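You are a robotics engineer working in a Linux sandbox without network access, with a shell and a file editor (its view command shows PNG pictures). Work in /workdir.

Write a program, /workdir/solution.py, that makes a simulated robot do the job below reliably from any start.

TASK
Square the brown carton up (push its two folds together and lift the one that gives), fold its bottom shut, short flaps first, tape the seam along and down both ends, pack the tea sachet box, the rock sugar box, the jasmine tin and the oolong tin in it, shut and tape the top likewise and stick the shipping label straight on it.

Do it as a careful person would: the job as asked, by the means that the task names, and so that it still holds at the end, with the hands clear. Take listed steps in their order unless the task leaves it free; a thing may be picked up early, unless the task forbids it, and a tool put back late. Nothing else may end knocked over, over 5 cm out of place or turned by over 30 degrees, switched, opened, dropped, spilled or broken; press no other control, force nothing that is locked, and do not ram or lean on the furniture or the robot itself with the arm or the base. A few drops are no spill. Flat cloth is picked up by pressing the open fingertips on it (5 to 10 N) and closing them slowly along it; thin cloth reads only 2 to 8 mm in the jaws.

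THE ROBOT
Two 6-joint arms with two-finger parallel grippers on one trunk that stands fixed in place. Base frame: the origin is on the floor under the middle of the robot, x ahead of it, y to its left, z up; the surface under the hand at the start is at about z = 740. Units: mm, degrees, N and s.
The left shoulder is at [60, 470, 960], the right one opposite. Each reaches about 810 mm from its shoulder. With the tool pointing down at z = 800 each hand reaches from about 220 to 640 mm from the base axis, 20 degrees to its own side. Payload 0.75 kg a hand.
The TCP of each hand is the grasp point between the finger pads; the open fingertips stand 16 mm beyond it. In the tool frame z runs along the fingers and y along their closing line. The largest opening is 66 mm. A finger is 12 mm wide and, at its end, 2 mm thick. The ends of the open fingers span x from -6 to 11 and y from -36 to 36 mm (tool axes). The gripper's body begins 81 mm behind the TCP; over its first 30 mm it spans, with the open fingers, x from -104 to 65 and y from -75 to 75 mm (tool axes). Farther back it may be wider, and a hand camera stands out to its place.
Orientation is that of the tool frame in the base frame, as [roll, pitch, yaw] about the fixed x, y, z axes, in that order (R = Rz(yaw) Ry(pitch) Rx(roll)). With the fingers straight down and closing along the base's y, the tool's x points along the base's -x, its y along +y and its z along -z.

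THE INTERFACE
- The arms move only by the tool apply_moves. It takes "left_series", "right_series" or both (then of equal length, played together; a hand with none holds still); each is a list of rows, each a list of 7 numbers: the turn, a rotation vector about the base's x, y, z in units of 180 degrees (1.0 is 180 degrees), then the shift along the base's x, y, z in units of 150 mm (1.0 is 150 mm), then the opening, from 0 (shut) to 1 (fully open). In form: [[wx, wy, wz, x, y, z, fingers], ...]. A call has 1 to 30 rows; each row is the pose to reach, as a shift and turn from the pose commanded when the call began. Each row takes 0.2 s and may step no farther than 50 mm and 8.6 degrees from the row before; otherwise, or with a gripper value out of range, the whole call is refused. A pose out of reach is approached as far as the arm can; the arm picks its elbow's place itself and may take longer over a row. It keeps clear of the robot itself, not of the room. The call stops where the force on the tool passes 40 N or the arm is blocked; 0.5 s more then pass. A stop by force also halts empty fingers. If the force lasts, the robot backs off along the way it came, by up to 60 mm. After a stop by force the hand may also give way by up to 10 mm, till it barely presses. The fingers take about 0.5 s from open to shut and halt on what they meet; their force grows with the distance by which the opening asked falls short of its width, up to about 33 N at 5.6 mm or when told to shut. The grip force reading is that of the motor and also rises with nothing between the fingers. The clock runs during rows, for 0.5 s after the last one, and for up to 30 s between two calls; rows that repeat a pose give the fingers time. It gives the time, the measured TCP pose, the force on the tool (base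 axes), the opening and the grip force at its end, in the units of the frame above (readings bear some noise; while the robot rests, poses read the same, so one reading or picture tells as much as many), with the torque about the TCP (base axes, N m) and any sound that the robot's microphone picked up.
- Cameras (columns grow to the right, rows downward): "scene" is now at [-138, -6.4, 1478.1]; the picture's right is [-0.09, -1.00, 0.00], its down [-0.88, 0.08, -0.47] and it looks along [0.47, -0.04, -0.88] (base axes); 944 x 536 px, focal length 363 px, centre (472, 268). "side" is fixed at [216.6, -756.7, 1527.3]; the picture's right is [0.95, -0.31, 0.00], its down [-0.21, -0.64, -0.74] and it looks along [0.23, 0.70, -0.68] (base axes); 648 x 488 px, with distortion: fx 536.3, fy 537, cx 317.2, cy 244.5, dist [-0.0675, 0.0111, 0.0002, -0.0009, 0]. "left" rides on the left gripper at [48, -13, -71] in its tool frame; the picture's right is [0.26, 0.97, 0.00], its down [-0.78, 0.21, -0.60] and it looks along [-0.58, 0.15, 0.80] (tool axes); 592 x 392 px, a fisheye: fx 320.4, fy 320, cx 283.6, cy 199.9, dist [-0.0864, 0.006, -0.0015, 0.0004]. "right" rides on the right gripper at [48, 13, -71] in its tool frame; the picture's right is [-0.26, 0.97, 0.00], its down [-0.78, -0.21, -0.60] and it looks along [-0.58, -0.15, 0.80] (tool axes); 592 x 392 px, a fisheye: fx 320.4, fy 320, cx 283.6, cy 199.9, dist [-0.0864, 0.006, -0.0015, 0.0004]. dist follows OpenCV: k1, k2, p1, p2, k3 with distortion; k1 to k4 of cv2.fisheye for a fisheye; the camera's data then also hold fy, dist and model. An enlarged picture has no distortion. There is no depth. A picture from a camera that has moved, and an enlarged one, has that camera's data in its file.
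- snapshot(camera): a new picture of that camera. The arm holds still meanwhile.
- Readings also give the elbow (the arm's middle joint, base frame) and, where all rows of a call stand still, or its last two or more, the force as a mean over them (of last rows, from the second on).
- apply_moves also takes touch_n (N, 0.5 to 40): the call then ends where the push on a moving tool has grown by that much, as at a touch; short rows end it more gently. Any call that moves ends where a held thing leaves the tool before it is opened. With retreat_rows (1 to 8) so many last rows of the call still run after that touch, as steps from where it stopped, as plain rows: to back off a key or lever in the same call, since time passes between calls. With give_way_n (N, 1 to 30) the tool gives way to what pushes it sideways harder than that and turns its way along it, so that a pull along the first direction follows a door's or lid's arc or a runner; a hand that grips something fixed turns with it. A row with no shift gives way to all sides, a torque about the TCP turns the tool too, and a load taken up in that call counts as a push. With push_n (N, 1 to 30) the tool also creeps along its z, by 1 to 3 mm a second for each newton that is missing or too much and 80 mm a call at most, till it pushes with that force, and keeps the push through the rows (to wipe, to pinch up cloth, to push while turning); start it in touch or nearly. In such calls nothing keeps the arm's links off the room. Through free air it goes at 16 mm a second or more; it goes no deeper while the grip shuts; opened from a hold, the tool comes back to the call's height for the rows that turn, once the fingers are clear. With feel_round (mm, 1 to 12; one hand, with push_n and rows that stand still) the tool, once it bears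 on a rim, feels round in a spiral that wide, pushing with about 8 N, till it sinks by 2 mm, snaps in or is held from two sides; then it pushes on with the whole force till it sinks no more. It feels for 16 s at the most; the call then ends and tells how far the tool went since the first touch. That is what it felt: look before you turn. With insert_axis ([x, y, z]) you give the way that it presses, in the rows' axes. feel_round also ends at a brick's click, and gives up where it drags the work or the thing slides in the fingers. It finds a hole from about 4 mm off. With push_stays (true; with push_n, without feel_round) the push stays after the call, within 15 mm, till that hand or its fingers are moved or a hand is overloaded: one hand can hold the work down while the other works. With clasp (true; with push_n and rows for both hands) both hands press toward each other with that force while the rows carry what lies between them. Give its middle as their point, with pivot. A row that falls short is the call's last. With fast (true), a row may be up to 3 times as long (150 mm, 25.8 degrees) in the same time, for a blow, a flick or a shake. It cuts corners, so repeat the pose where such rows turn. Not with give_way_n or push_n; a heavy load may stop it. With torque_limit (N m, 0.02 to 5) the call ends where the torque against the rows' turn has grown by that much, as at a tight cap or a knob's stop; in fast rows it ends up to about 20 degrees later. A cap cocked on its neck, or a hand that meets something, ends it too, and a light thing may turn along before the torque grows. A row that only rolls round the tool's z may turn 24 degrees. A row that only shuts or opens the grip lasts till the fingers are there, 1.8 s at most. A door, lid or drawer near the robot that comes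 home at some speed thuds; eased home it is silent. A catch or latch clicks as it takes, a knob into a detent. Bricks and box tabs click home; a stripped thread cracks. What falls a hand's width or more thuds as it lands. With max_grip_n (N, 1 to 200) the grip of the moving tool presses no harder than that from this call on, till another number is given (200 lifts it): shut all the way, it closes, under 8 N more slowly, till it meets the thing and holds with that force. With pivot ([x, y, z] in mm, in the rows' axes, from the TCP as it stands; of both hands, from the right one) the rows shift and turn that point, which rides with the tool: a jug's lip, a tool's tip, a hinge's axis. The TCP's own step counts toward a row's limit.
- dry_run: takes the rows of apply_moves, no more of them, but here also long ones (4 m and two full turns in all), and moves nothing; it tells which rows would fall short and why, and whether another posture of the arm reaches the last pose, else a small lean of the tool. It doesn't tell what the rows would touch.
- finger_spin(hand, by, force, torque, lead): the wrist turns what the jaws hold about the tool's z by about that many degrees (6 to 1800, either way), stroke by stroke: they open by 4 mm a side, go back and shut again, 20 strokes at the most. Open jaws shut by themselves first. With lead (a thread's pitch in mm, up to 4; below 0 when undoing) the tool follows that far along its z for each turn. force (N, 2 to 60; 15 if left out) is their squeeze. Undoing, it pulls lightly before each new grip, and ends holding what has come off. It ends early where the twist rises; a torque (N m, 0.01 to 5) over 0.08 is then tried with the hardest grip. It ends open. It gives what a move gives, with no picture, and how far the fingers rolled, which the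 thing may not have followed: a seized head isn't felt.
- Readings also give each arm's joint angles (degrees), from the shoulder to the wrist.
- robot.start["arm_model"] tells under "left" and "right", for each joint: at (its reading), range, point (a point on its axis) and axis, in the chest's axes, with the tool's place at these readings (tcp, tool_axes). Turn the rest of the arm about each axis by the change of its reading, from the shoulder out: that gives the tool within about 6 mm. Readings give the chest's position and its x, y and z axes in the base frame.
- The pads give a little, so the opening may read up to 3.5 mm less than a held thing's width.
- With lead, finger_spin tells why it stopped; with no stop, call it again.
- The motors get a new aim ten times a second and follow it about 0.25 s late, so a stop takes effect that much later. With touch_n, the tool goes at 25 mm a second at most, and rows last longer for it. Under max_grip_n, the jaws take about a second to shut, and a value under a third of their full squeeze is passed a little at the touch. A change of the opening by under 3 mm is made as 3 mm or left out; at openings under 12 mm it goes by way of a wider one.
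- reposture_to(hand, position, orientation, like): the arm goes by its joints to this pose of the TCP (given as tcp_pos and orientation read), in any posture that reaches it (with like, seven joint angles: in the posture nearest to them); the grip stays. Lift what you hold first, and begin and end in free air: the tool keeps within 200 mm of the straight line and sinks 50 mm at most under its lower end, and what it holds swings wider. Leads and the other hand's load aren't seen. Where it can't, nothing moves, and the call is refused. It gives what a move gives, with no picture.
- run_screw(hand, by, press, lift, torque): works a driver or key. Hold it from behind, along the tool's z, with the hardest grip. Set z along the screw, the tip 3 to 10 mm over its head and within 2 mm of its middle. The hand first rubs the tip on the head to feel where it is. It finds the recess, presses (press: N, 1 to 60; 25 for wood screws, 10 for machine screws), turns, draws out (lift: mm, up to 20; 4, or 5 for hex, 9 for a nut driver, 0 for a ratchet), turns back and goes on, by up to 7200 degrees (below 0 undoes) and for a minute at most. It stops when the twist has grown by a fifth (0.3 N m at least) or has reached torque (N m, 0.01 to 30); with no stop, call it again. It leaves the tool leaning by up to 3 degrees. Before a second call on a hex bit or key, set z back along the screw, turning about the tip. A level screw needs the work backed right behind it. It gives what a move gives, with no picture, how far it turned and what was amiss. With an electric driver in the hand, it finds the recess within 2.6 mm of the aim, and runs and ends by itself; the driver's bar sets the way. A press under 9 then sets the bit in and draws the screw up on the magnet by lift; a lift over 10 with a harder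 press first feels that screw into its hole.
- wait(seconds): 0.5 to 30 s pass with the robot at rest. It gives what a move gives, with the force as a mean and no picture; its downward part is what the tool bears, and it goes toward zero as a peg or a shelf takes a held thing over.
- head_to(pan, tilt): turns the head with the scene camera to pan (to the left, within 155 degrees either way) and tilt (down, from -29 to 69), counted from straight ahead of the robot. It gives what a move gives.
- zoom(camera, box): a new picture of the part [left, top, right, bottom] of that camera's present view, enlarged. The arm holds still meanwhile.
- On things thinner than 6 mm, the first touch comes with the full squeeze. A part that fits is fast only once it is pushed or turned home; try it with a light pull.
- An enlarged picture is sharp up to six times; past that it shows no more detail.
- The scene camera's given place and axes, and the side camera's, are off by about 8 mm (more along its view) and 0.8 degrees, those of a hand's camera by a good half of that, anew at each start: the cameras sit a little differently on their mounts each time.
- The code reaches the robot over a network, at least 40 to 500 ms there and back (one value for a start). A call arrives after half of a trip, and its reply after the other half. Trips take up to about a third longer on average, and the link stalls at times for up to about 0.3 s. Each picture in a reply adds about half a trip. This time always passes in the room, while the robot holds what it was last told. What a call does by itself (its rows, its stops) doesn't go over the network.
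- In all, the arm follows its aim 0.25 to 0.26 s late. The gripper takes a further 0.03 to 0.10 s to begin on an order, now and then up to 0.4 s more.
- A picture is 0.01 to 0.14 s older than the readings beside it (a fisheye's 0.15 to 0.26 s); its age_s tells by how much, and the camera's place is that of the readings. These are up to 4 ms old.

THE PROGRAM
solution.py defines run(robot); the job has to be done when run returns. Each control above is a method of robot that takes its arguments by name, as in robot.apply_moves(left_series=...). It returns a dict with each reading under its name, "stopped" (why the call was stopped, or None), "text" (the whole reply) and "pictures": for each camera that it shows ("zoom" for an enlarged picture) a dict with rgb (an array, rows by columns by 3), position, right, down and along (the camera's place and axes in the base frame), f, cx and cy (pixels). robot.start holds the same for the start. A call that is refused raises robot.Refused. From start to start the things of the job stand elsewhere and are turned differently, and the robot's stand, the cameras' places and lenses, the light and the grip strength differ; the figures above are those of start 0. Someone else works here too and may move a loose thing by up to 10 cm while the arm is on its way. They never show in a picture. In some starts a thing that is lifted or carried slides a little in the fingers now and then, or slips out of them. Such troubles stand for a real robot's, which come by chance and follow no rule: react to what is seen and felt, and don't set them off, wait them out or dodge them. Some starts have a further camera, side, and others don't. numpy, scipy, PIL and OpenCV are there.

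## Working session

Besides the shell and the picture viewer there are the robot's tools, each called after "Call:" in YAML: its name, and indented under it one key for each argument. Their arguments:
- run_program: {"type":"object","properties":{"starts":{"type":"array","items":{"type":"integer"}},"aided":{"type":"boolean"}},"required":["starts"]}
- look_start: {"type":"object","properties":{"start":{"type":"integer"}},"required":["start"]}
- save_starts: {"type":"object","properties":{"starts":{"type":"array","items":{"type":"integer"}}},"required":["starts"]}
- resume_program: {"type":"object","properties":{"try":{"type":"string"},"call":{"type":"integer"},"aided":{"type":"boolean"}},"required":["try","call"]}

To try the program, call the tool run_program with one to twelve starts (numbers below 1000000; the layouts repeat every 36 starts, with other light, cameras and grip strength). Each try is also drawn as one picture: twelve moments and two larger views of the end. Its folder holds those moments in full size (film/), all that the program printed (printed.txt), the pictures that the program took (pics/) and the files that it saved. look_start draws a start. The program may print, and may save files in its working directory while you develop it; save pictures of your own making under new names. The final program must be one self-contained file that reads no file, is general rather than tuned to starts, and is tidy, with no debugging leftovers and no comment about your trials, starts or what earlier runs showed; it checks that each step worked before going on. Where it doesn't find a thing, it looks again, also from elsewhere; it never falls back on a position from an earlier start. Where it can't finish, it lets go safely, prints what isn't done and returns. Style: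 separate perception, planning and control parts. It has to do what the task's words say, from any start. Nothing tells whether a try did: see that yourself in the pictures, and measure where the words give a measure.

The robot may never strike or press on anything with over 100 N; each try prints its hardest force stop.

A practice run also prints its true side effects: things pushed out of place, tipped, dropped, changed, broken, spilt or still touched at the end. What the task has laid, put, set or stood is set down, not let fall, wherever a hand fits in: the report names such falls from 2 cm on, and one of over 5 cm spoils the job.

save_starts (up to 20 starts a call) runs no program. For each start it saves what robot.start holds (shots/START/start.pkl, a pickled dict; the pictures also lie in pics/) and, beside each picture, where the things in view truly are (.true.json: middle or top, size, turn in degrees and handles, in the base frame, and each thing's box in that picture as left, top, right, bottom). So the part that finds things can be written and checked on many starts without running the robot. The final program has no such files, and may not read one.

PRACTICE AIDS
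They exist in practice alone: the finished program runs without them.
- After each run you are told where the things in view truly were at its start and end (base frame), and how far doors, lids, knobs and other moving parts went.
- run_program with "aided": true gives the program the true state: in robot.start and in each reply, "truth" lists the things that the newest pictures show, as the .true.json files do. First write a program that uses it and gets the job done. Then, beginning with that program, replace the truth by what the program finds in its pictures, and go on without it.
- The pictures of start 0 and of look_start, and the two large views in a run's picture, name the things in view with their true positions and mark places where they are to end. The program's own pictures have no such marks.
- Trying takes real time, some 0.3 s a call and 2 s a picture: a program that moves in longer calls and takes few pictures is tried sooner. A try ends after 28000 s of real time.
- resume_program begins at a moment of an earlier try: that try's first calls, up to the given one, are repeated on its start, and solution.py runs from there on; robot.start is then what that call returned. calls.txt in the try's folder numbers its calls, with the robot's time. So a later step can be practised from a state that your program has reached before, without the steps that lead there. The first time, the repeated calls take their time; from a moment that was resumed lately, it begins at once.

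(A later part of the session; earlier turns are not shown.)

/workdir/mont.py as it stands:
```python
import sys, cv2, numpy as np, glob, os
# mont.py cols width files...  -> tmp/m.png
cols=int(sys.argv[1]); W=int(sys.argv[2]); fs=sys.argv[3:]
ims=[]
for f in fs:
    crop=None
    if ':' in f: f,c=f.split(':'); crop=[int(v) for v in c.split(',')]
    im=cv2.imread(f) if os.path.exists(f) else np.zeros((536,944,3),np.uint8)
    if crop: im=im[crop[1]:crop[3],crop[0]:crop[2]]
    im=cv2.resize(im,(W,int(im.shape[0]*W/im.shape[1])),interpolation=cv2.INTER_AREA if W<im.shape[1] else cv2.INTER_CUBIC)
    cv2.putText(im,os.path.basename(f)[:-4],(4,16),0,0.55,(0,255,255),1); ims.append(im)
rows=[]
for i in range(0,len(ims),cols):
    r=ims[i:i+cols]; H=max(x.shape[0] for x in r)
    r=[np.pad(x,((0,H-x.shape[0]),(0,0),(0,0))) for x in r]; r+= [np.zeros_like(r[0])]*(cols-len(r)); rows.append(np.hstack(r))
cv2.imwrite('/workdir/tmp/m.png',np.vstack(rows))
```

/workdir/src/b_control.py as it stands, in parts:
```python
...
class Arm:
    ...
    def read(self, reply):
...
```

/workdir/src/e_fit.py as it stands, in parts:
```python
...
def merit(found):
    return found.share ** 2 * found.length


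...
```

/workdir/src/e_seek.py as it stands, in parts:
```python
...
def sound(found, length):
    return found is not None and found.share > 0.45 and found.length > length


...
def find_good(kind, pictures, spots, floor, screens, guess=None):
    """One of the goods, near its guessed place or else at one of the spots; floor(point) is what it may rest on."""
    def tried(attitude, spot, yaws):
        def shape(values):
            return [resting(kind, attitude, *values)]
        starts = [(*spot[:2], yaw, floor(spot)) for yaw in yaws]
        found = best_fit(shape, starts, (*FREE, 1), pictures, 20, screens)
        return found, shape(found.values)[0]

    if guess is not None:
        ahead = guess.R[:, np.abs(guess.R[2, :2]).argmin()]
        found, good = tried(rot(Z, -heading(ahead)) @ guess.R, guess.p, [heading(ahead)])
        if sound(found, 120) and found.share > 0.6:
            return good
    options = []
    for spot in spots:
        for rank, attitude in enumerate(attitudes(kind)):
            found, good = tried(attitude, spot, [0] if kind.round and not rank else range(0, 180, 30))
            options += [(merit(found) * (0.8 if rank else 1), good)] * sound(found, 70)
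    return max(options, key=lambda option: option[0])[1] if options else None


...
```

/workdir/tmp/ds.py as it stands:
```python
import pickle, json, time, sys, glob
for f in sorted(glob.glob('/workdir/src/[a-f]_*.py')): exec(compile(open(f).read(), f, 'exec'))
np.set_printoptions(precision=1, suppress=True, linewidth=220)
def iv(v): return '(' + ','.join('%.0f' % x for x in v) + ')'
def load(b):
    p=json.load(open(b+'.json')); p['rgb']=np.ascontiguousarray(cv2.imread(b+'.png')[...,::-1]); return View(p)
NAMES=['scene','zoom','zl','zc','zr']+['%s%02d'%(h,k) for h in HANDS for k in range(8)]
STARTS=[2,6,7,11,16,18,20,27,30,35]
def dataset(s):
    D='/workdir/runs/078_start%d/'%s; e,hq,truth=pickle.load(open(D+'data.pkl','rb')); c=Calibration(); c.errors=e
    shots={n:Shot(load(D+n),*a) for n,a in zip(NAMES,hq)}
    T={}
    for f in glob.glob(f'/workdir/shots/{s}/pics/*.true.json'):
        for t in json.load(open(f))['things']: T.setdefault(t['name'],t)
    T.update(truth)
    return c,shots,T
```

```bash
cd /workdir && for f in i1 i2 i3 i4 i5 j1 j2; do echo "### $f"; cat exp/$f.py; done; cat bld.sh mock.py tmp/t1.py last.sh
```

```text
### i1
def run(robot):
    m = begin(robot, (69, 254)); snap('scene')
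    m.go(RIGHT, Goal(vec(330, -280, 1020), m[RIGHT].goal.R, 60))
    for name, c in (('tea sachet box', vec(300, 530, 0)), ('rock sugar box', vec(560, 400, 0)), ('jasmine tin', vec(440, 520, 0))):
        x = nearest_way(item(name)[1], toward(150)); pick(m, name, x, 6); put(m, name, c, -X, 6); snap('scene'); print(SPY.truth[name])
    m.go(LEFT, Goal(vec(330, 330, 1020), DOWN, 60)); snap('scene', 'a0'); keep(m)
    b = true_box(919)
    G, A, carry = flip(m, b)
    whole = [G(A[0], 60, 0, 150), G(A[0], 25), G(A[0])] + carry + [G(A[-1], 25), G(A[-1], 60, 0, 150)]
    m.swing(ways(whole)); rep(m, 'pre')
    m.move(ways([G(A[0], 25, 0, 20), G(A[0], 20)])); m.settle(*HANDS); rep(m, 'low')
    m.move(ways([G(A[0], 0), G(A[0], 0, 8)]), step=5, free=False); rep(m, 'clasp'); snap('scene', 'a1')
    for k in range(0, 20, 5):
        m.move(ways(carry[k:k + 5]), step=14, turn=5, free=False); rep(m, 'carry %d' % k)
        if k == 5: snap('scene', 'a2')
    m.move(ways([G(A[-1], 0), G(A[-1], 25)]), step=6); rep(m, 'let go')
    m.move(ways([G(A[-1], 60, 0, 150)])); m.swing({h: [Goal(vec(330, 330 * OUTWARD[h], 1020), DOWN, 60)] for h in HANDS}); snap('scene', 'a3'); rep(m, 'end'); keep(m)
### i2
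def run(robot):
    m = begin(robot, (70, 309)); snap('scene')
    b = up_box(); print(b)
    turn_box(m, RIGHT, b.centre, b.along, vec(335, 0, 0), 40, 844)
    m.shift(RIGHT, -Y * 150 + Z * 30); snap('scene'); b = up_box() if not MOCK else Box(vec(335, 0, 0), toward(140), 844); print(b)
    def G(*a): return splay_goals(b, *a)
    m.move(ways([G(110, 130), G(60, 105)])); m.move(ways([G(60, 55)]), step=12); rep(m, 'in')
    for th in (35, 60, 80, 100):
        m.move(ways([G(75 + 55 * sin(th), 55 * cos(th))]), step=8, free=False); rep(m, 'splay %d' % th)
    m.move(ways([G(122, 10), G(100, 50), G(95, 110)]), step=12); rep(m, 'up', ())
    m.swing({h: [Goal(vec(330, 330 * OUTWARD[h], 1020), DOWN, 60)] for h in HANDS}); snap('scene', 'a0'); rep(m, 'end'); keep(m)
### i3
def run(robot):
    m = begin(robot, (71, 328)); snap('scene')
    b = up_box(); m.swing({RIGHT: [hold_goal(b, 130, 50), hold_goal(b, 54, 50)]}); m.go(RIGHT, hold_goal(b, 54, 50), step=12)
    m.go(RIGHT, hold_goal(b, 54, 12), hold_goal(b, 54, 0), hold_goal(b, 54, 0), free=False); rep(m, 'pinch', [RIGHT])
    m.go(RIGHT, hold_goal(Box(vec(335, 35, 0), toward(140), 844), 54, 0), step=8, free=False); snap('scene'); rep(m, 'dragged', [RIGHT])
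    for name, s, d, sx, lean in (('tea sachet box', -26, 0, -1, 6), ('rock sugar box', 26, 0, -1, 6), ('jasmine tin', -5, -31, -1, -6), ('oolong tin', 5, 31, 1, -6)):
        b = up_box(); x = nearest_way(item(name)[1], toward(190)) if 'box' in name else toward(200 if sx < 0 else 110)
        pick(m, name, x, lean); m.shift(LEFT, Z * 60); m.go(LEFT, m[LEFT].goal._replace(p=vec(420, 300, 870)))
        put(m, name, b.at(s, d), b.across * sx, lean, 748, 965, entry=b.at(28, 25))
        if 'box' in name: shove(m, b, np.sign(s), -20, 48 if 'tea' in name else 53)
        else: m.go(LEFT, m.shifted(LEFT, Z * 50), m[LEFT].goal._replace(p=b.at(25, 20, 100)))
        m.go(LEFT, Goal(vec(330, 250, 970), m[LEFT].goal.R, 66), Goal(vec(330, 330, 920), m[LEFT].goal.R, 66)); snap('scene', 'a_' + name[:3]); rep(m, 'out', ()); where(up_box())
    keep(m)
### i4
def run(robot):
    m = begin(robot, (73, 400)); snap('scene')
    b = Box(vec(338, 0, 0), toward(140), 844)
    m.go(RIGHT, hold_goal(b, 54, 0), step=8, free=False); m.go(RIGHT, hold_goal(b, 54, 20), hold_goal(b, 54, 45), hold_goal(b, 120, 45)); snap('scene'); rep(m, 'dragged', [RIGHT])
    if not MOCK: b = up_box()
    def G(i, z, F=NO_FORCE): return short_goals(b.centre, b.along, b.across, 840, i, z, F, out=8)
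    m.swing(ways([G(-45, 120), G(-35, 55), G(42, 5)])); m.move(ways([G(-35, 55)])); rep(m, 'pre')
    m.move(ways([G(0, 55), G(25, 50), G(42, 30), G(42, 5), G(40, -16)]), step=8, free=False); rep(m, 'shut')
    m.move(ways([G(40, 40), G(20, 110)]), step=14); rep(m, 'up', ())
    m.go(LEFT, m.shifted(LEFT, b.across * 130)); m.swing({LEFT: [raised({0: flap_goal(b, LEFT, -48, 45)}, 80)[0], flap_goal(b, LEFT, -48, 30), flap_goal(b, LEFT, 90)]}); m.go(LEFT, flap_goal(b, LEFT, -48, 32))
    m.go(RIGHT, rail_goal(b, 150), rail_goal(b, 110)); m.settle(RIGHT); snap('scene'); rep(m, 'over', [RIGHT]); print(m[RIGHT].q)
    if not MOCK: b = up_box()
    for z, F in ((50, 0), (25, 3), (5, 8), (-1, 12)): m.go(RIGHT, rail_goal(b, z, F), step=8, free=False); rep(m, 'rail %d' % z, [RIGHT])
    snap('scene', 'a0'); print(m[RIGHT].q)
    for th in (-48, -25, 0, 25, 50): m.go(LEFT, flap_goal(b, LEFT, th), step=10, free=False); rep(m, 'far %d' % th, [LEFT])
    snap('scene', 'a1')
    m.go(RIGHT, rail_goal(b, 15, 0, 5), rail_goal(b, 50, 0, 35), rail_goal(b, 70, 0, 110), step=10); rep(m, 'rail off', [RIGHT])
    m.go(LEFT, flap_goal(b, LEFT, 70), flap_goal(b, LEFT, 90, 4, F=10), step=10, free=False); rep(m, 'far shut', [LEFT]); snap('scene', 'a2'); keep((m, b))
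    def N(th, off=4, **k): return flap_goal(b, RIGHT, th, off, tilt=42, skew=28, **k)
    m.go(RIGHT, raised({0: N(-48, 60)}, 90)[0], N(-48, 35)); rep(m, 'near pre', [RIGHT]); print(m[RIGHT].q)
    for th in (-48, -25, 0, 25, 50, 70): m.go(RIGHT, N(th), step=10, free=False); rep(m, 'near %d' % th, [RIGHT])
    m.go(RIGHT, N(90, F=10), step=10, free=False); rep(m, 'near shut'); snap('scene', 'a3')
    m.move({LEFT: [flap_goal(b, LEFT, th, o) for th, o in ((70, 4), (45, 8), (20, 20), (20, 60))], RIGHT: [N(th, o) for th, o in ((70, 4), (45, 8), (20, 20), (20, 60))]}, step=10)
    snap('scene', 'a4'); rep(m, 'off'); keep((m, b))
### i5
def run(robot):
    global HELD
    m, b = begin(robot, (74, 445))
    m.go(RIGHT, m.shifted(RIGHT, Z * 60 - Y * 130)); m.shift(LEFT, Z * 50); snap('scene'); rep(m, 'off')
    b = up_box()._replace(top=846); t, n = b.along, b.across; gun = true_gun() if not MOCK else Pose(vec(412, -385, 769), rot(Z, -22)); print(b, gun.p, heading(gun.R[:, 0]))
    m.go(LEFT, astride_goal(b, 110, 66, 0), astride_goal(b, 75, 66, 0)); m.settle(LEFT); m.go(LEFT, astride_goal(b, 62, 66, 0))
    for a in ((45, 66, 0), (32, 64, 5), (15, 56, 12), (0, 52, 12)): m.go(LEFT, astride_goal(b, *a), step=8, free=False)
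    rep(m, 'astride', [LEFT])
    lift = gun_lifting(gun, 10, -45); over = lift[0]._replace(p=lift[0].p + Z * 220, opening=50)
    q, room = m.posture_for(RIGHT, [over] + lift + [roller_goal(b, -170, 80, 110), roller_goal(b, -150, -55, 140)]); print(q, room)
    m.reposture(RIGHT, over, q); m.go(RIGHT, over._replace(p=over.p - Z * 30)); g0 = lift[0]._replace(opening=50)
    m.go(RIGHT, g0._replace(p=g0.p - g0.R[:, 2] * 50)); m.settle(RIGHT); m.go(RIGHT, g0, step=10); m.settle(RIGHT)
    m.go(RIGHT, g0._replace(opening=25), lift[0], lift[0], free=False, max_grip_n=200); snap('scene'); S(m, b, 'shut')
    m.go(RIGHT, *lift[1:], step=15, free=False); snap('scene'); S(m, b, 'up')
    if not MOCK: b = up_box()._replace(top=846); t, n = b.along, b.across; HELD = held_now(m)
    m.go(RIGHT, roller_goal(b, -170, 80, 110), roller_goal(b, -150, -55, 140)); m.settle(RIGHT); snap('scene', 'a0'); snap('right', 'r0'); S(m, b, 'pre')
    if not MOCK: HELD = held_now(m)
    roll(m, b, -135, -60, 140); roll(m, b, -127, -60, 140); roll(m, b, -125.5, -60, 140, t * 6)
    for z in (-40, -20, -3): roll(m, b, -125.5, z, 140, t * 6)
    roll(m, b, -125, 10, 130); roll(m, b, -120, 19, 110); roll(m, b, -106, 18, 90)
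    if not MOCK: HELD = held_now(m)
    roll(m, b, -106, 12, 90, -Z * 7)
    for s in (-75, -40): roll(m, b, s, 12, 90, -Z * 8, 8)
    m.go(LEFT, m.shifted(LEFT, Z * 45, force=NO_FORCE), step=10)
    def hold(z, F=0): return side_goal(b.at(-10, 55, z), -n, t, 38, 6, -Z * F)
    m.go(LEFT, m.shifted(LEFT, n * 110 + Z * 10)); m.go(LEFT, hold(40)); m.go(LEFT, hold(2), hold(0, 12), step=8, free=False); rep(m, 'left holds', [LEFT])
    for s in (-15, 30, 70, 100): roll(m, b, s, 12, 70 if s < 100 else 65, -Z * 8, 8)
    def go(s, z, g, F=NO_FORCE):
        m.go(RIGHT, roller_goal(b, s, z, g, F), step=6, turn=3, free=False); S(m, b, (s, z, g)); return 'snap' in SPY.last.get('text', '')
    roll(m, b, 116, 14, 50); roll(m, b, 128, 10, 35); roll(m, b, 129, 0, 18); roll(m, b, 125.5, -3, 18, -t * 6)
    for z, g in ((-20, 20), (-40, 27), (-55, 33)): go(125.5, z, g, -t * 6)
    snap('scene', 'a1')
    for g in (50, 56, 62):
        if go(125.5, -55, g, -t * 5): break
    go(150, -45, 50); m.go(RIGHT, roller_goal(b, 170, 60, 65)); m.go(RIGHT, roller_goal(b, 100, 120, 70)); S(m, b, 'away')
    m.go(LEFT, m.shifted(LEFT, Z * 60, force=NO_FORCE), step=10); m.shift(LEFT, Y * 150); keep((m, b, gun, HELD))
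    if not MOCK: HELD = held_now(m)
    P = [holding(p, HELD) for p in gun_raising(gun, 10, -45, 0)][::-1]
    jmove(m, RIGHT, P[0]); m.settle(RIGHT); snap('scene'); S(m, b, 'over')
    for k in (1, 4, 8): m.go(RIGHT, *P[k:k + (3 if k == 1 else 4)], step=15, free=False); S(m, b, 'down')
    g = m[RIGHT].goal._replace(opening=50); m.go(RIGHT, g._replace(opening=30), g, g, g._replace(p=g.p + Z * 220), step=20)
    home = Goal(vec(330, -300, 1050), DOWN, 66); m.reposture(RIGHT, home, [q for q in postures(RIGHT, home.p, home.R) if q[4] > 0][0]); m.grip(RIGHT, 66)
    snap('scene', 'a2'); print(SPY.truth[GUN]); look('scene', b.at(0, 0, -30), 160, 'a3'); keep(m)
### j1
def label_goal(tip, ahead, pitch, o, roll=1):
    z = ahead * cos(pitch) - Z * sin(pitch); R = frame(z, np.cross(Z, ahead) * roll)
    return Goal(tip - R @ TIP, R, o)
def lab(m, tag):
    T = SPY.truth['shipping label']; print('[%d]' % SPY.n, tag, 'tip', iv(m[RIGHT].at(TIP)), 'w%.1f' % m[RIGHT].opening, 'F', iv(m[RIGHT].force), 'label', iv(tf(T['centre'])), T['size'], 'y%.0f t%.0f' % (T['yaw'], T['tilt']), T['foot_top_z'], '' if 'shipping label' in SPY.fresh else 'STALE')
def run(robot):
    global HELD
    m, b, gun, HELD = begin(robot, (75, 505)); snap('scene')
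    if not MOCK: HELD = held_now(m)
    best = None
    for yaw in (0, 10, -10, 20, -20):
        for lean in (16,):
            for spin in (-45, -25, -65):
                g = Pose(gun.p, rot(Z, yaw) @ gun.R); P = [holding(p, HELD) for p in gun_raising(g, lean, spin, 0)][::-1]
                try: q, room = m.posture_for(RIGHT, P)
                except Unreachable: continue
                if q[4] * m[RIGHT].q[4] > 0 and (best is None or min(room, 8) > best[0]): best = min(room, 8), P, (yaw, lean, spin)
    print(best[0], best[2]); P = best[1]
    jmove(m, RIGHT, P[0]); m.settle(RIGHT); snap('scene'); S(m, b, 'over')
    for k in (1, 4, 8): m.go(RIGHT, *P[k:k + (3 if k == 1 else 4)], step=15, free=False); S(m, b, 'down')
    g = m[RIGHT].goal._replace(opening=50); m.go(RIGHT, g._replace(opening=30), g, g, g._replace(p=g.p + Z * 75), step=20)
    T = SPY.truth['shipping label']; c = tf(T['centre']); a = toward(T['yaw'] + 90 + TF[0]); edge = c - a * 57
    b = up_box()._replace(top=846) if not MOCK else b
    opts = []
    for roll in (1, -1):
        W = [label_goal(edge - a * 40 + Z * 120, a, 28, 30, roll), label_goal(edge + a * 16, a, 28, 30, roll), label_goal(edge + Z * 120, a, 28, 30, roll), label_goal(b.at(-40, -39, 100), b.along, 28, 0, roll), label_goal(b.at(-40, -39, 0), b.along, 28, 0, roll)]
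        try: q, room = m.posture_for(RIGHT, W); opts.append((room, roll, q)); print(roll, q, room)
        except Unreachable as e: print(roll, e)
    room, roll, q = max(opts, key=lambda o: o[0])
    def L(s, z, o): return label_goal(edge + a * s + Z * z, a, 28, o, roll)
    m.reposture(RIGHT, L(-40, 150, 30), q); m.go(RIGHT, L(-40, 60, 30), L(-25, 3, 30)); m.settle(RIGHT); snap('scene', 'a0'); snap('right', 'r0'); lab(m, 'pre'); print(SPY.truth[GUN])
    keep((m, b, edge, a, roll))
    m.go(RIGHT, L(17, -3, 30), step=10); m.settle(RIGHT); snap('right', 'r1'); lab(m, 'in')
    m.go(RIGHT, L(17, -3, 12), L(17, -3, 0), L(17, -3, 0), free=False); snap('right', 'r2'); lab(m, 'shut')
    m.go(RIGHT, L(10, 15, 0), step=6, free=False); snap('right', 'r3'); lab(m, 'up1')
    m.go(RIGHT, L(0, 60, 0), step=8, free=False); snap('right', 'r4'); lab(m, 'up2')
    m.go(RIGHT, L(-20, 130, 0), step=10, free=False); snap('right', 'r5'); snap('scene'); lab(m, 'up3'); look('scene', m[RIGHT].at(TIP) + a * 40, 110, 'a1')
    keep((m, b, edge, a, roll))
### j2
def label_goal(tip, ahead, pitch, o, roll=1):
    z = ahead * cos(pitch) - Z * sin(pitch); R = frame(z, np.cross(Z, ahead) * roll)
    return Goal(tip - R @ TIP, R, o)
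def lab(m, b, tag):
    T = SPY.truth['shipping label']; print('[%d]' % SPY.n, tag, 'tip', iv(b.loc(m[RIGHT].at(TIP))), 'w%.1f' % m[RIGHT].opening, 'F', iv(m[RIGHT].force), 'L', iv(b.loc(m[LEFT].at(TIP))), iv(m[LEFT].force), 'label', iv(b.loc(tf(T['centre']))), 'y%.0f t%.0f' % (wrap(T['yaw'] + 90 - heading(b.along), 180), T['tilt']), T['foot_top_z'], '' if 'shipping label' in SPY.fresh else 'STALE')
def run(robot):
    m, b, edge, a, roll = begin(robot, (76, 536)); snap('scene'); look('scene', vec(770, -60, 800), 110, 'lf')
    if not MOCK: b = up_box()._replace(top=846)
    D = -36
    def L(s, z, o=0, pitch=24): return label_goal(b.at(s, D, z), b.along, pitch, o, roll)
    def P(s, d, z, F=0): return side_goal(b.at(s, D + d, z), -b.along, b.across, 20, 14, -Z * F)
    m.swing({RIGHT: [L(-21, 130), L(-21, 60), L(-40, 2)]}); m.go(RIGHT, L(-21, 75)); m.settle(RIGHT); snap('scene', 'a0'); lab(m, b, 'over')
    for s, z in ((-21, 56), (-27, 42), (-33, 28), (-38, 14), (-40, 4)):
        m.go(RIGHT, L(s, z), step=6, free=False); snap('scene'); lab(m, b, 'down')
    look('scene', b.at(0, D), 100, 'a1'); keep((m, b, edge, a, roll))
    m.swing({LEFT: [P(40, 0, 100), P(40, 0, 0), P(-45, 0, 0)]}); m.go(LEFT, P(40, 0, 30)); m.settle(LEFT); m.go(LEFT, P(40, 0, 2), P(40, 0, 0, 6), step=6, free=False); lab(m, b, 'pressed')
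    m.go(LEFT, P(15, 0, 0, 6), P(-10, 0, 0, 6), step=8, free=False); snap('scene'); lab(m, b, 'wiped')
    m.go(RIGHT, L(-40, 8, 10), L(-40, 8, 10), free=False); snap('right', 'r0'); lab(m, b, 'open')
    m.go(RIGHT, L(-55, 8, 10), L(-75, 12, 10), step=5, free=False); snap('right', 'r1'); lab(m, b, 'back')
    m.go(RIGHT, L(-130, 60, 10)); snap('scene'); lab(m, b, 'away'); look('scene', b.at(0, D), 100, 'a2')
    m.go(LEFT, P(-30, 0, 0, 6), P(-52, 0, 0, 6), P(-52, 0, 15), step=8, free=False); lab(m, b, 'wiped')
    m.go(LEFT, P(-40, 0, 80), P(60, 120, 140)); snap('scene'); lab(m, b, 'end'); look('scene', b.at(0, D), 130, 'a3'); keep((m, b))
#!/bin/bash
# usage: bld.sh [exp/file.py] -> solution.py from src/[a-y]_*.py (+ dev harness + experiment)
if [ -n "$1" ]; then cat src/[a-y]_*.py src/z_dev.py "$@" > solution.py; else cat src/[a-y]_*.py > solution.py; fi; python3 -m py_compile solution.py
"""kinematic dry run of solution.py: python3 mock.py [start]  (catches planning errors / crashes)"""
import sys, os, glob, pickle, runpy, re, numpy as np
from scipy.spatial.transform import Rotation
os.chdir('/workdir/tmp'); os.makedirs('mock', exist_ok=True); os.chdir('mock')
src = open('/workdir/solution.py').read().replace("sys.stdout = open('log.txt', 'w', buffering=1)", "pass")
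G = {'__name__': '<run_path>'}; exec(compile(src, 'solution.py', 'exec'), G)
st = pickle.load(open('/workdir/shots/%s/start.pkl' % (sys.argv[1] if len(sys.argv) > 1 else 31), 'rb'))
class Refused(Exception): pass
class Robot:
    Refused = Refused; start = st
    def __init__(s): s.cur = None; s.calls = 0; s.rows = 0
    def init(s):
        if s.cur is None:
            fr = sys._getframe()
            while fr and not ('self' in fr.f_locals and type(fr.f_locals['self']).__name__ == 'Motion'): fr = fr.f_back
            if fr: s.m = fr.f_locals['self']; s.cur = True
    def reply(s):
        r = {k: v for k, v in st.items() if k not in ('truth',)}; r['stopped'] = None; r['text'] = ''
        r['pictures'] = {c: st['pictures']['scene'] for c in ('scene', 'side', 'left', 'right', 'zoom')}
        for k in list(r):
            if k.startswith(('left_', 'right_')): del r[k]
        return r
    def __getattr__(s, name):
        def f(**kw):
            s.calls += 1
            for h in ('left', 'right'):
                if h + '_series' in kw: assert len(kw[h + '_series']) <= 30
            s.rows += max([len(v) for k, v in kw.items() if k.endswith('_series')] or [0])
            return s.reply()
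        return f
M = G['Motion']; mv = M.move
def move(self, ways, *a, **k):
    r = mv(self, ways, *a, **{**k, 'free': False})
    for h in ways:
        A = self[h]; A.p, A.R, A.q, A.opening = A.goal.p, A.goal.R, A.plan_q, A.goal.opening
    return r
M.move = move
G['rep'] = lambda m, tag='', *a, **k: print('  mock', tag, *[(h[0], np.round(m[h].q)) for h in ('left', 'right')]) if '-v' in sys.argv else None
G['savepic'] = lambda *a: None; G['look'] = lambda *a: st['pictures']['scene']
G['MOCK'] = True; r = Robot(); G['run'](r); print('mock ok: calls', r.calls, 'rows', r.rows)
exec(open('/workdir/tmp/ds.py').read())
def draw(pic, blocks, im=None, screens=()):
    im = pic.view.rgb[..., ::-1].copy() if im is None else im
    line = outline(blocks, pic.view.position, screens)
    if line is None: return im
    k, cl, iv_ = edges_near(line, blocks, pic, 3)
    for p, c, v, inn in zip(pic.view.project(line.points), cl, iv_, line.inner):
        if abs(p).max() < 3000: cv2.circle(im, tuple(np.round(p).astype(int)), 1, ((0,255,0) if not inn else (255,255,0)) if c > .4 else (0,0,255) if v else (255,0,255), -1)
    return im
if __name__ == '__main__':
  ims=[]
  for s in STARTS:
    c,shots,T=dataset(s); W=table_colour(c.corrected(shots['scene'])); P={n:Picture(c.corrected(shots[n]),W) for n in NAMES[:5]}
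    o='%2d'%s; A=[];B=[]; allb=[]; t0=time.time()
    for name,kind in GOODS.items():
        t=T[name]; pics=[P['zl'],P['zc']]
        f=fit(lambda v:[resting(kind,np.eye(3),*v)],(t['centre'][0]+6,t['centre'][1]-5,t['yaw']+7),(50,50,30),pics); A.append(f.values[:2]); B.append(t['centre'][:2]); o+=' %s %.2f/%d y%.1f'%(name[:3],f.share,f.length,0 if kind.round else f.values[2]-t['yaw']); allb.append(resting(kind,np.eye(3),*f.values))
    t=T['brown carton']; f=fit(lambda v:Tube(*v,2).blocks(),(t['centre'][0]+6,t['centre'][1]-5,t['yaw']+93),(50,50,30),[P['zc']]); A.append(f.values[:2]); B.append(t['centre'][:2]); o+=' tube %.2f/%d y%.1f'%(f.share,f.length,f.values[2]-t['yaw']-90); allb+=Tube(*f.values,2).blocks()
    t=T['red tape gun']; f=fit(lambda v:placed(lying(*v,TABLE+GUN_HEIGHT),GUN_PARTS),(t['centre'][0]+6,t['centre'][1]-5,t['yaw']+3),(50,50,30),[P['zr']]); A.append(f.values[:2]); B.append(t['centre'][:2]); o+=' gun %.2f/%d y%.1f'%(f.share,f.length,f.values[2]-t['yaw']); allb+=placed(lying(*f.values,TABLE+GUN_HEIGHT),GUN_PARTS)
    t=T['shipping label']; f=fit(lambda v:placed(lying(*v),FEEDER_PARTS),(t['centre'][0]+6,t['centre'][1]-5,t['yaw']+93),(50,50,30),[P['zr']]); A.append(f.values[:2]); B.append(t['centre'][:2]); o+=' feed %.2f/%d y%.1f'%(f.share,f.length,f.values[2]-t['yaw']-90); allb+=placed(lying(*f.values),FEEDER_PARTS)
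    A=np.array(A);B=np.array(B,float); a,b=A-A.mean(0),B-B.mean(0); th=atan2(np.sum(b[:,0]*a[:,1]-b[:,1]*a[:,0]),np.sum(a*b)); res=a-b@rot(Z,th)[:2,:2].T
    print(o,'t%.1f'%(time.time()-t0),'\n     frame %.1f %s res'%(th,iv(A.mean(0)-B.mean(0))),*[iv(r) for r in res])
    if s in (18,2): ims+=[draw(P['zr'],allb),draw(P['zc'],allb)]
  cv2.imwrite('/workdir/tmp/m.png',np.vstack([np.hstack(ims[:2]),np.hstack(ims[2:])]))
ls -dt /workdir/runs/* | head -1
```

```bash
cd /workdir && python3 mont.py 3 620 runs/078_start2/scene.png runs/078_start6/scene.png runs/078_start11/scene.png runs/078_start18/scene.png runs/078_start27/scene.png runs/078_start30/scene.png && python3 - <<'E'
import re
s=open('src/e_seek.py').read()
s=s.replace("""            options += [(merit(found) * (0.8 if rank else 1), good)] * sound(found, 70)
""","""            if sound(found, 70):
                options.append((merit(found) * (0.8 if rank else 1), good))
""")
open('src/e_seek.py','w').write(s)
E
OMP_NUM_THREADS=1 python3 tmp/t4.py
```

```text
 2 tab y -900..400 gun(-4,4)1 fe(-5,2)-0 tube(-4,-1)0 tea1(-2,-2)-4 roc1(-2,-3)-2 jas1(-1,-2)0 ool1(1,-2)-0 t5.7 
      leaf foot (637,-57,740) lean 30 yaw -4 half 261 [[730.0, -90.0, 873.0], -94.0]
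 6 tab y -700..600 gun(-7,3)-0 fe(-6,2)-0 tube(-6,-0)-0 tea1(-4,-1)-0 roc1(-3,-0)1 jas1(-4,-1)-0 ool1(-4,-0)0 t5.2 
      leaf foot (691,99,740) lean 30 yaw 4 half 255 [[794.0, 97.0, 873.0], -87.0]
 7 tab y -750..560 gun(5,3)-0 fe(4,5)0 tube(2,4)1 tea1(2,5)1 roc1(5,5)2 jas1(2,5)-0 ool1(2,7)-0 t5.3 
      leaf foot (639,20,740) lean 30 yaw 1 half 248 [[739.0, 0.0, 873.0], -90.0]
11 tab y -660..660 gun(6,-1)-1 fe(7,-0)-0 tube(6,0)0 tea1(5,1)-0 roc1(8,1)1 jas1(6,1)0 ool1(6,1)0 t6.0 
      leaf foot (643,104,740) lean 30 yaw 0 half 247 [[739.0, 100.0, 873.0], -90.0]
16 tab y -760..560 gun(3,-2)-0 fe(5,-1)0 tube(2,-1)-0 tea1(4,1)1 roc1(5,2)2 jas1(4,0)0 ool1(3,2)0 t5.9 
      leaf foot (741,80,740) lean 30 yaw 7 half 248 
18 tab y -760..560 gun(-5,-3)-1 fe(-4,-2)0 tube(-3,-1)0 tea1(1,-0)-1 roc1(-1,1)-0 jas1(-1,1)-0 ool1(-1,0)-0 t5.8 
      leaf foot (649,122,740) lean 30 yaw -8 half 251 [[755.0, 107.0, 873.0], -98.0]
20 tab y -760..560 gun(4,-1)-0 fe(4,2)0 tube(3,0)0 tea1(2,2)0 roc1(-0,2)1 jas1(1,2)-0 ool1(-0,2)-0 t5.7 
      leaf foot (621,-9,740) lean 30 yaw 3 half 258 [[721.0, -31.0, 873.0], -87.0]
27 tab y -700..600 gun(1,1)-1 fe(-1,2)0 tube(1,-0)0 tea1(0,-2)-1 roc1(0,-1)1 jas1(-1,-1)0 ool1(1,-2)0 t5.5 
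      leaf foot (677,146,740) lean 30 yaw -11 half 250 [[772.0, 125.0, 873.0], -101.0]
30 tab y -800..500 gun(-15,5)-0 fe(-14,4)1 tube(-12,1)1 tea1(-19,-2)-0TIP roc1(-11,-1)-1 jas1(-11,-0)0 ool1(-8,1)-0 t5.4 
      leaf foot (530,-28,740) lean 31 yaw -10 half 248 [[628.0, -62.0, 873.0], -100.0]
35 tab y -660..650 gun(-7,-1)-1 fe(-5,-3)-1 tube(-4,-1)1 tea1(-2,-3)-1 roc1(-1,-3)-2 jas1(-2,-1)0 ool1(-1,-2)0 t6.4 
      leaf foot (642,202,740) lean 30 yaw -1 half 265 [[746.0, 211.0, 873.0], -91.0]
```

View /workdir/tmp/m.png

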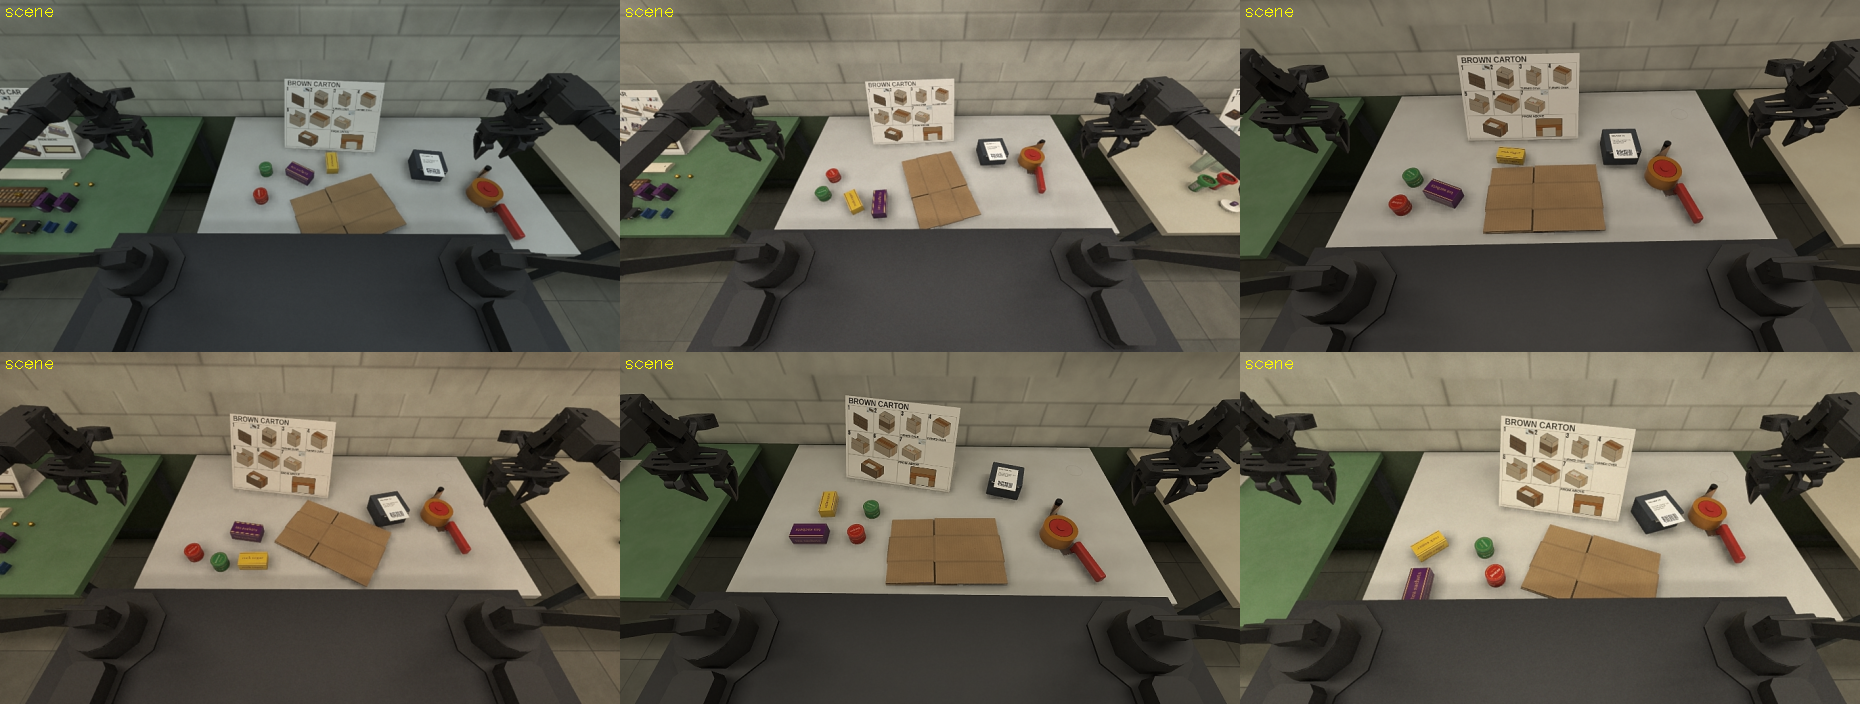

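View /workdir/runs/078_start30/zoom.png

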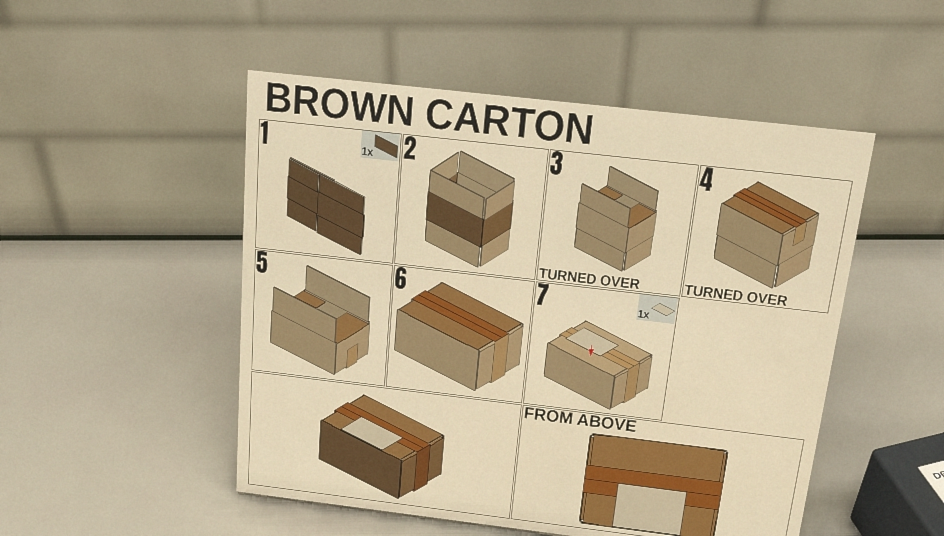

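```bash
cd /workdir && python3 - <<'E'
import json,glob
for s in range(36):
    T={}
    for f in glob.glob(f'/workdir/shots/{s}/pics/*.true.json'):
        for t in json.load(open(f))['things']: T.setdefault(t['name'],t)
    def g(n,y=True):
        t=T.get(n); 
        return '%s(%d,%d%s)'%(n[:3],*t['centre'][:2],'|%d'%t['yaw'] if y else '') if t else '-'
    print(s,g('brown carton'),g('tea sachet box'),g('rock sugar box'),g('jasmine tin',0),g('oolong tin',0),g('shipping label'),g('red tape gun'),g('leaflet'))
E
```

```text
0 bro(457,-105|-92) tea(507,210|70) roc(637,204|159) jas(385,105) ool(354,281) shi(585,-450|-90) - -
1 - tea(382,298|-78) roc(451,140|25) jas(330,136) ool(567,283) shi(607,-365|-92) - -
2 bro(279,-59|-69) tea(480,49|-122) roc(542,-88|2) jas(501,194) ool(365,197) shi(482,-483|-97) - -
3 bro(384,23|-109) tea(399,291|100) roc(520,213|-178) jas(311,281) ool(509,311) shi(448,-278|-106) - -
4 bro(360,25|-89) tea(623,143|-83) roc(571,311|105) jas(484,193) ool(406,300) shi(635,-334|-75) - -
5 bro(380,45|-90) tea(346,427|17) roc(562,319|-14) jas(309,283) ool(415,312) shi(535,-300|-90) - -
6 bro(348,-47|16) tea(321,210|5) roc(332,321|31) jas(370,457) ool(467,441) shi(568,-291|-86) - -
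7 - tea(557,168|93) roc(588,-75|78) jas(383,215) ool(598,291) shi(535,-350|-90) - -
8 bro(357,-56|-80) tea(413,154|-75) roc(558,341|72) jas(437,304) ool(544,98) shi(559,-382|-85) - -
9 bro(325,-9|-89) tea(561,299|-81) roc(580,55|-127) jas(373,185) ool(334,305) shi(437,-340|-88) - -
10 bro(408,-20|-77) tea(370,255|176) roc(500,242|88) jas(287,141) ool(574,105) shi(640,-342|-107) - -
11 bro(380,95|-90) tea(389,343|67) roc(549,137|-98) jas(456,461) ool(347,469) shi(535,-250|-90) - -
12 bro(445,119|-83) tea(510,335|-88) roc(318,355|117) jas(571,468) ool(313,244) shi(700,-229|-79) - -
13 - tea(483,185|-68) roc(613,198|89) jas(385,147) ool(349,293) shi(571,-392|-88) - -
14 bro(468,-59|-96) tea(484,163|-175) roc(622,177|69) jas(313,100) ool(384,345) shi(667,-346|-97) - -
15 - tea(474,162|-95) roc(649,109|-165) jas(330,143) ool(399,297) shi(667,-355|-87) - -
16 bro(360,23|-73) tea(547,124|-87) roc(593,308|-31) jas(587,11) ool(374,285) shi(610,-308|-89) - -
17 bro(418,-48|-89) tea(520,297|93) roc(642,208|76) jas(320,190) ool(412,216) shi(585,-350|-90) - -
18 bro(460,-33|-120) tea(436,222|-99) roc(314,183|-89) jas(307,294) ool(344,393) shi(512,-322|-77) - -
19 bro(430,-5|-90) tea(473,166|151) roc(635,304|29) jas(598,102) ool(390,302) shi(585,-350|-90) - -
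20 bro(302,-28|-74) tea(465,134|-54) roc(545,352|-154) jas(339,161) ool(312,315) shi(539,-332|-94) - -
21 - tea(569,299|-128) roc(678,236|-75) jas(384,192) ool(404,360) shi(716,-330|-61) - -
22 bro(400,128|-87) tea(471,497|12) roc(344,314|93) jas(594,100) ool(336,518) shi(656,-204|-103) - -
23 bro(423,153|-71) tea(458,451|56) roc(565,326|-94) jas(588,226) ool(374,328) shi(610,-208|-103) - -
24 bro(413,4|-96) tea(408,314|111) roc(542,261|125) jas(405,173) ool(296,280) shi(476,-328|-106) - -
25 bro(430,45|-90) tea(522,194|1) roc(566,326|18) jas(421,231) ool(313,358) shi(585,-300|-90) - -
26 bro(345,80|-65) tea(445,314|-71) roc(531,443|-151) jas(317,262) ool(326,470) shi(585,-196|-84) - -
27 bro(375,35|-89) tea(420,408|91) roc(558,378|-176) jas(532,218) ool(421,253) shi(642,-268|-106) - -
28 bro(435,-55|-80) tea(630,288|-78) roc(338,300|-33) jas(474,121) ool(505,265) shi(683,-345|-112) - -
29 bro(444,-129|-96) tea(389,87|-146) roc(553,164|23) jas(444,252) ool(328,307) shi(711,-436|-80) - -
30 bro(332,-75|-111) tea(244,352|1) roc(391,357|131) jas(380,185) ool(282,141) shi(484,-384|-73) - lea(628,-62|-100)
31 bro(386,-51|-97) tea(402,186|145) roc(474,331|97) jas(388,337) ool(539,159) shi(653,-323|-103) red(429,-392|-9) -
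32 bro(384,-48|-92) tea(510,301|158) roc(624,149|173) jas(320,149) ool(373,311) shi(439,-376|-91) - -
33 bro(423,-108|-100) tea(456,146|-81) roc(537,282|-84) jas(436,267) ool(362,145) shi(667,-467|-99) - -
34 bro(437,-92|-65) tea(598,114|116) roc(542,265|83) jas(363,166) ool(478,107) shi(597,-367|-115) - -
35 bro(336,74|-109) tea(529,123|-59) roc(515,330|-100) jas(296,281) ool(374,459) shi(555,-220|-105) - lea(746,211|-91)
```

```bash
cd /workdir && cat runs/0[5-7]*/log.txt | grep '!!' | sed 's/\[[0-9]*\]//; s/[0-9.-]\+/N/g' | cut -c1-260 | sort | uniq -c | sort -rn | head -24; tail -32 runs/075_start31/log.txt | cut -c1-170 | grep -v '!!' | head -20
```

```text
     28    !!  heard: rip
      6    !!  heard: snap
      5    !!  stops so far: N, the hardest at N N
      3    !!  STOP stopped in row N (left hand): the force on the tool passed its limit at N N (the readings are from after the stop); the commanded pose is now the mea
      2    !!  heard: snap, rip
      1    !!  the right wrist leant on something, up to N N
      1    !!  heard: rip, rip
      1    !!  STOP stopped in row N (right hand): the held thing left the tool; the commanded pose is now the measured one
      1    !!  STOP stopped in row N (left hand): the held thing left the tool; the commanded pose is now the measured one
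[482] -75 12 90  roller (-73,-3,10) axis t-2 z1 F (-2,1,4) held (59,-18,5) (-3,10,-0) LF (-2,4,24)  
[483] -40 12 90  roller (-34,5,11) axis t0 z1 F (-2,-3,6) held (58,-18,6) (-1,10,-1) LF (-1,4,24)  
[487] left holds | l p(401,35,860) miss(-2,-0,-1) r1 F(2,-0,19) w5
      BTF:90 BW:92 FTF:90 LTF:90 LW:88 RBF:90 RTF:90 RW:88 (404,43,792) y-44 t90
[488] -15 12 70  roller (-16,4,10) axis t0 z1 F (-2,-2,6) held (58,-17,6) (-0,10,-1) LF (2,1,22)  
[489] 30 12 70  roller (34,5,10) axis t0 z1 F (-2,-3,6) held (57,-17,7) (-1,10,-0) LF (0,1,23)  
[490] 70 12 70  roller (72,6,10) axis t0 z1 F (-4,-3,6) held (58,-18,7) (-1,10,0) LF (2,2,22)  
[491] 100 12 65  roller (105,8,11) axis t1 z0 F (-4,-2,4) held (56,-18,8) (0,10,-0) LF (0,2,23)  
[492] 116 14 50  roller (134,8,12) axis t-0 z0 F (-4,-4,-4) held (57,-17,8) (-1,10,-1) LF (0,1,22)  
[493] 128 10 35  roller (135,7,4) axis t0 z-0 F (-4,-4,-3) held (57,-17,9) (-0,10,-1) LF (1,2,21)  
[494] 129 0 18  roller (130,7,-2) axis t0 z-0 F (-6,-4,-3) held (56,-18,8) (-0,10,-0) LF (0,2,21)  
[495] 125 -3 18  roller (125,5,-11) axis t1 z0 F (10,5,-6) held (57,-17,8) (-1,9,-2) LF (1,1,21)  
[496] (125.5, -20, 20) roller (123,6,-14) axis t0 z-1 F (9,1,1) held (57,-17,8) (-0,9,-1) LF (1,1,20)  
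[497] (125.5, -40, 27) roller (125,5,-45) axis t1 z0 F (9,5,-6) held (57,-17,8) (-0,9,-1) LF (0,2,22)  
[498] (125.5, -55, 33) roller (126,5,-60) axis t1 z0 F (10,4,-6) held (57,-16,7) (-0,9,-1) LF (0,2,21)  
[500] (125.5, -55, 50) roller (127,5,-60) axis t1 z0 F (8,4,-6) held (57,-16,8) (-0,10,-2) LF (-0,2,21)  
[501] (150, -45, 50) roller (158,3,-47) axis t0 z-0 F (-4,-4,-3) held (58,-16,8) (-1,10,-2) LF (-0,3,21)  
[503] away roller (109,7,119) axis t1 z-1 F (1,4,-4) held (57,-17,8) (0,10,-2) LF (0,2,22)  
== checkpoint 505 
[513] over roller (-439,-273,13) axis t25 z3 F (-1,-1,-1) held (60,-15,-3) (2,7,-1) LF (1,-0,-1)  
```

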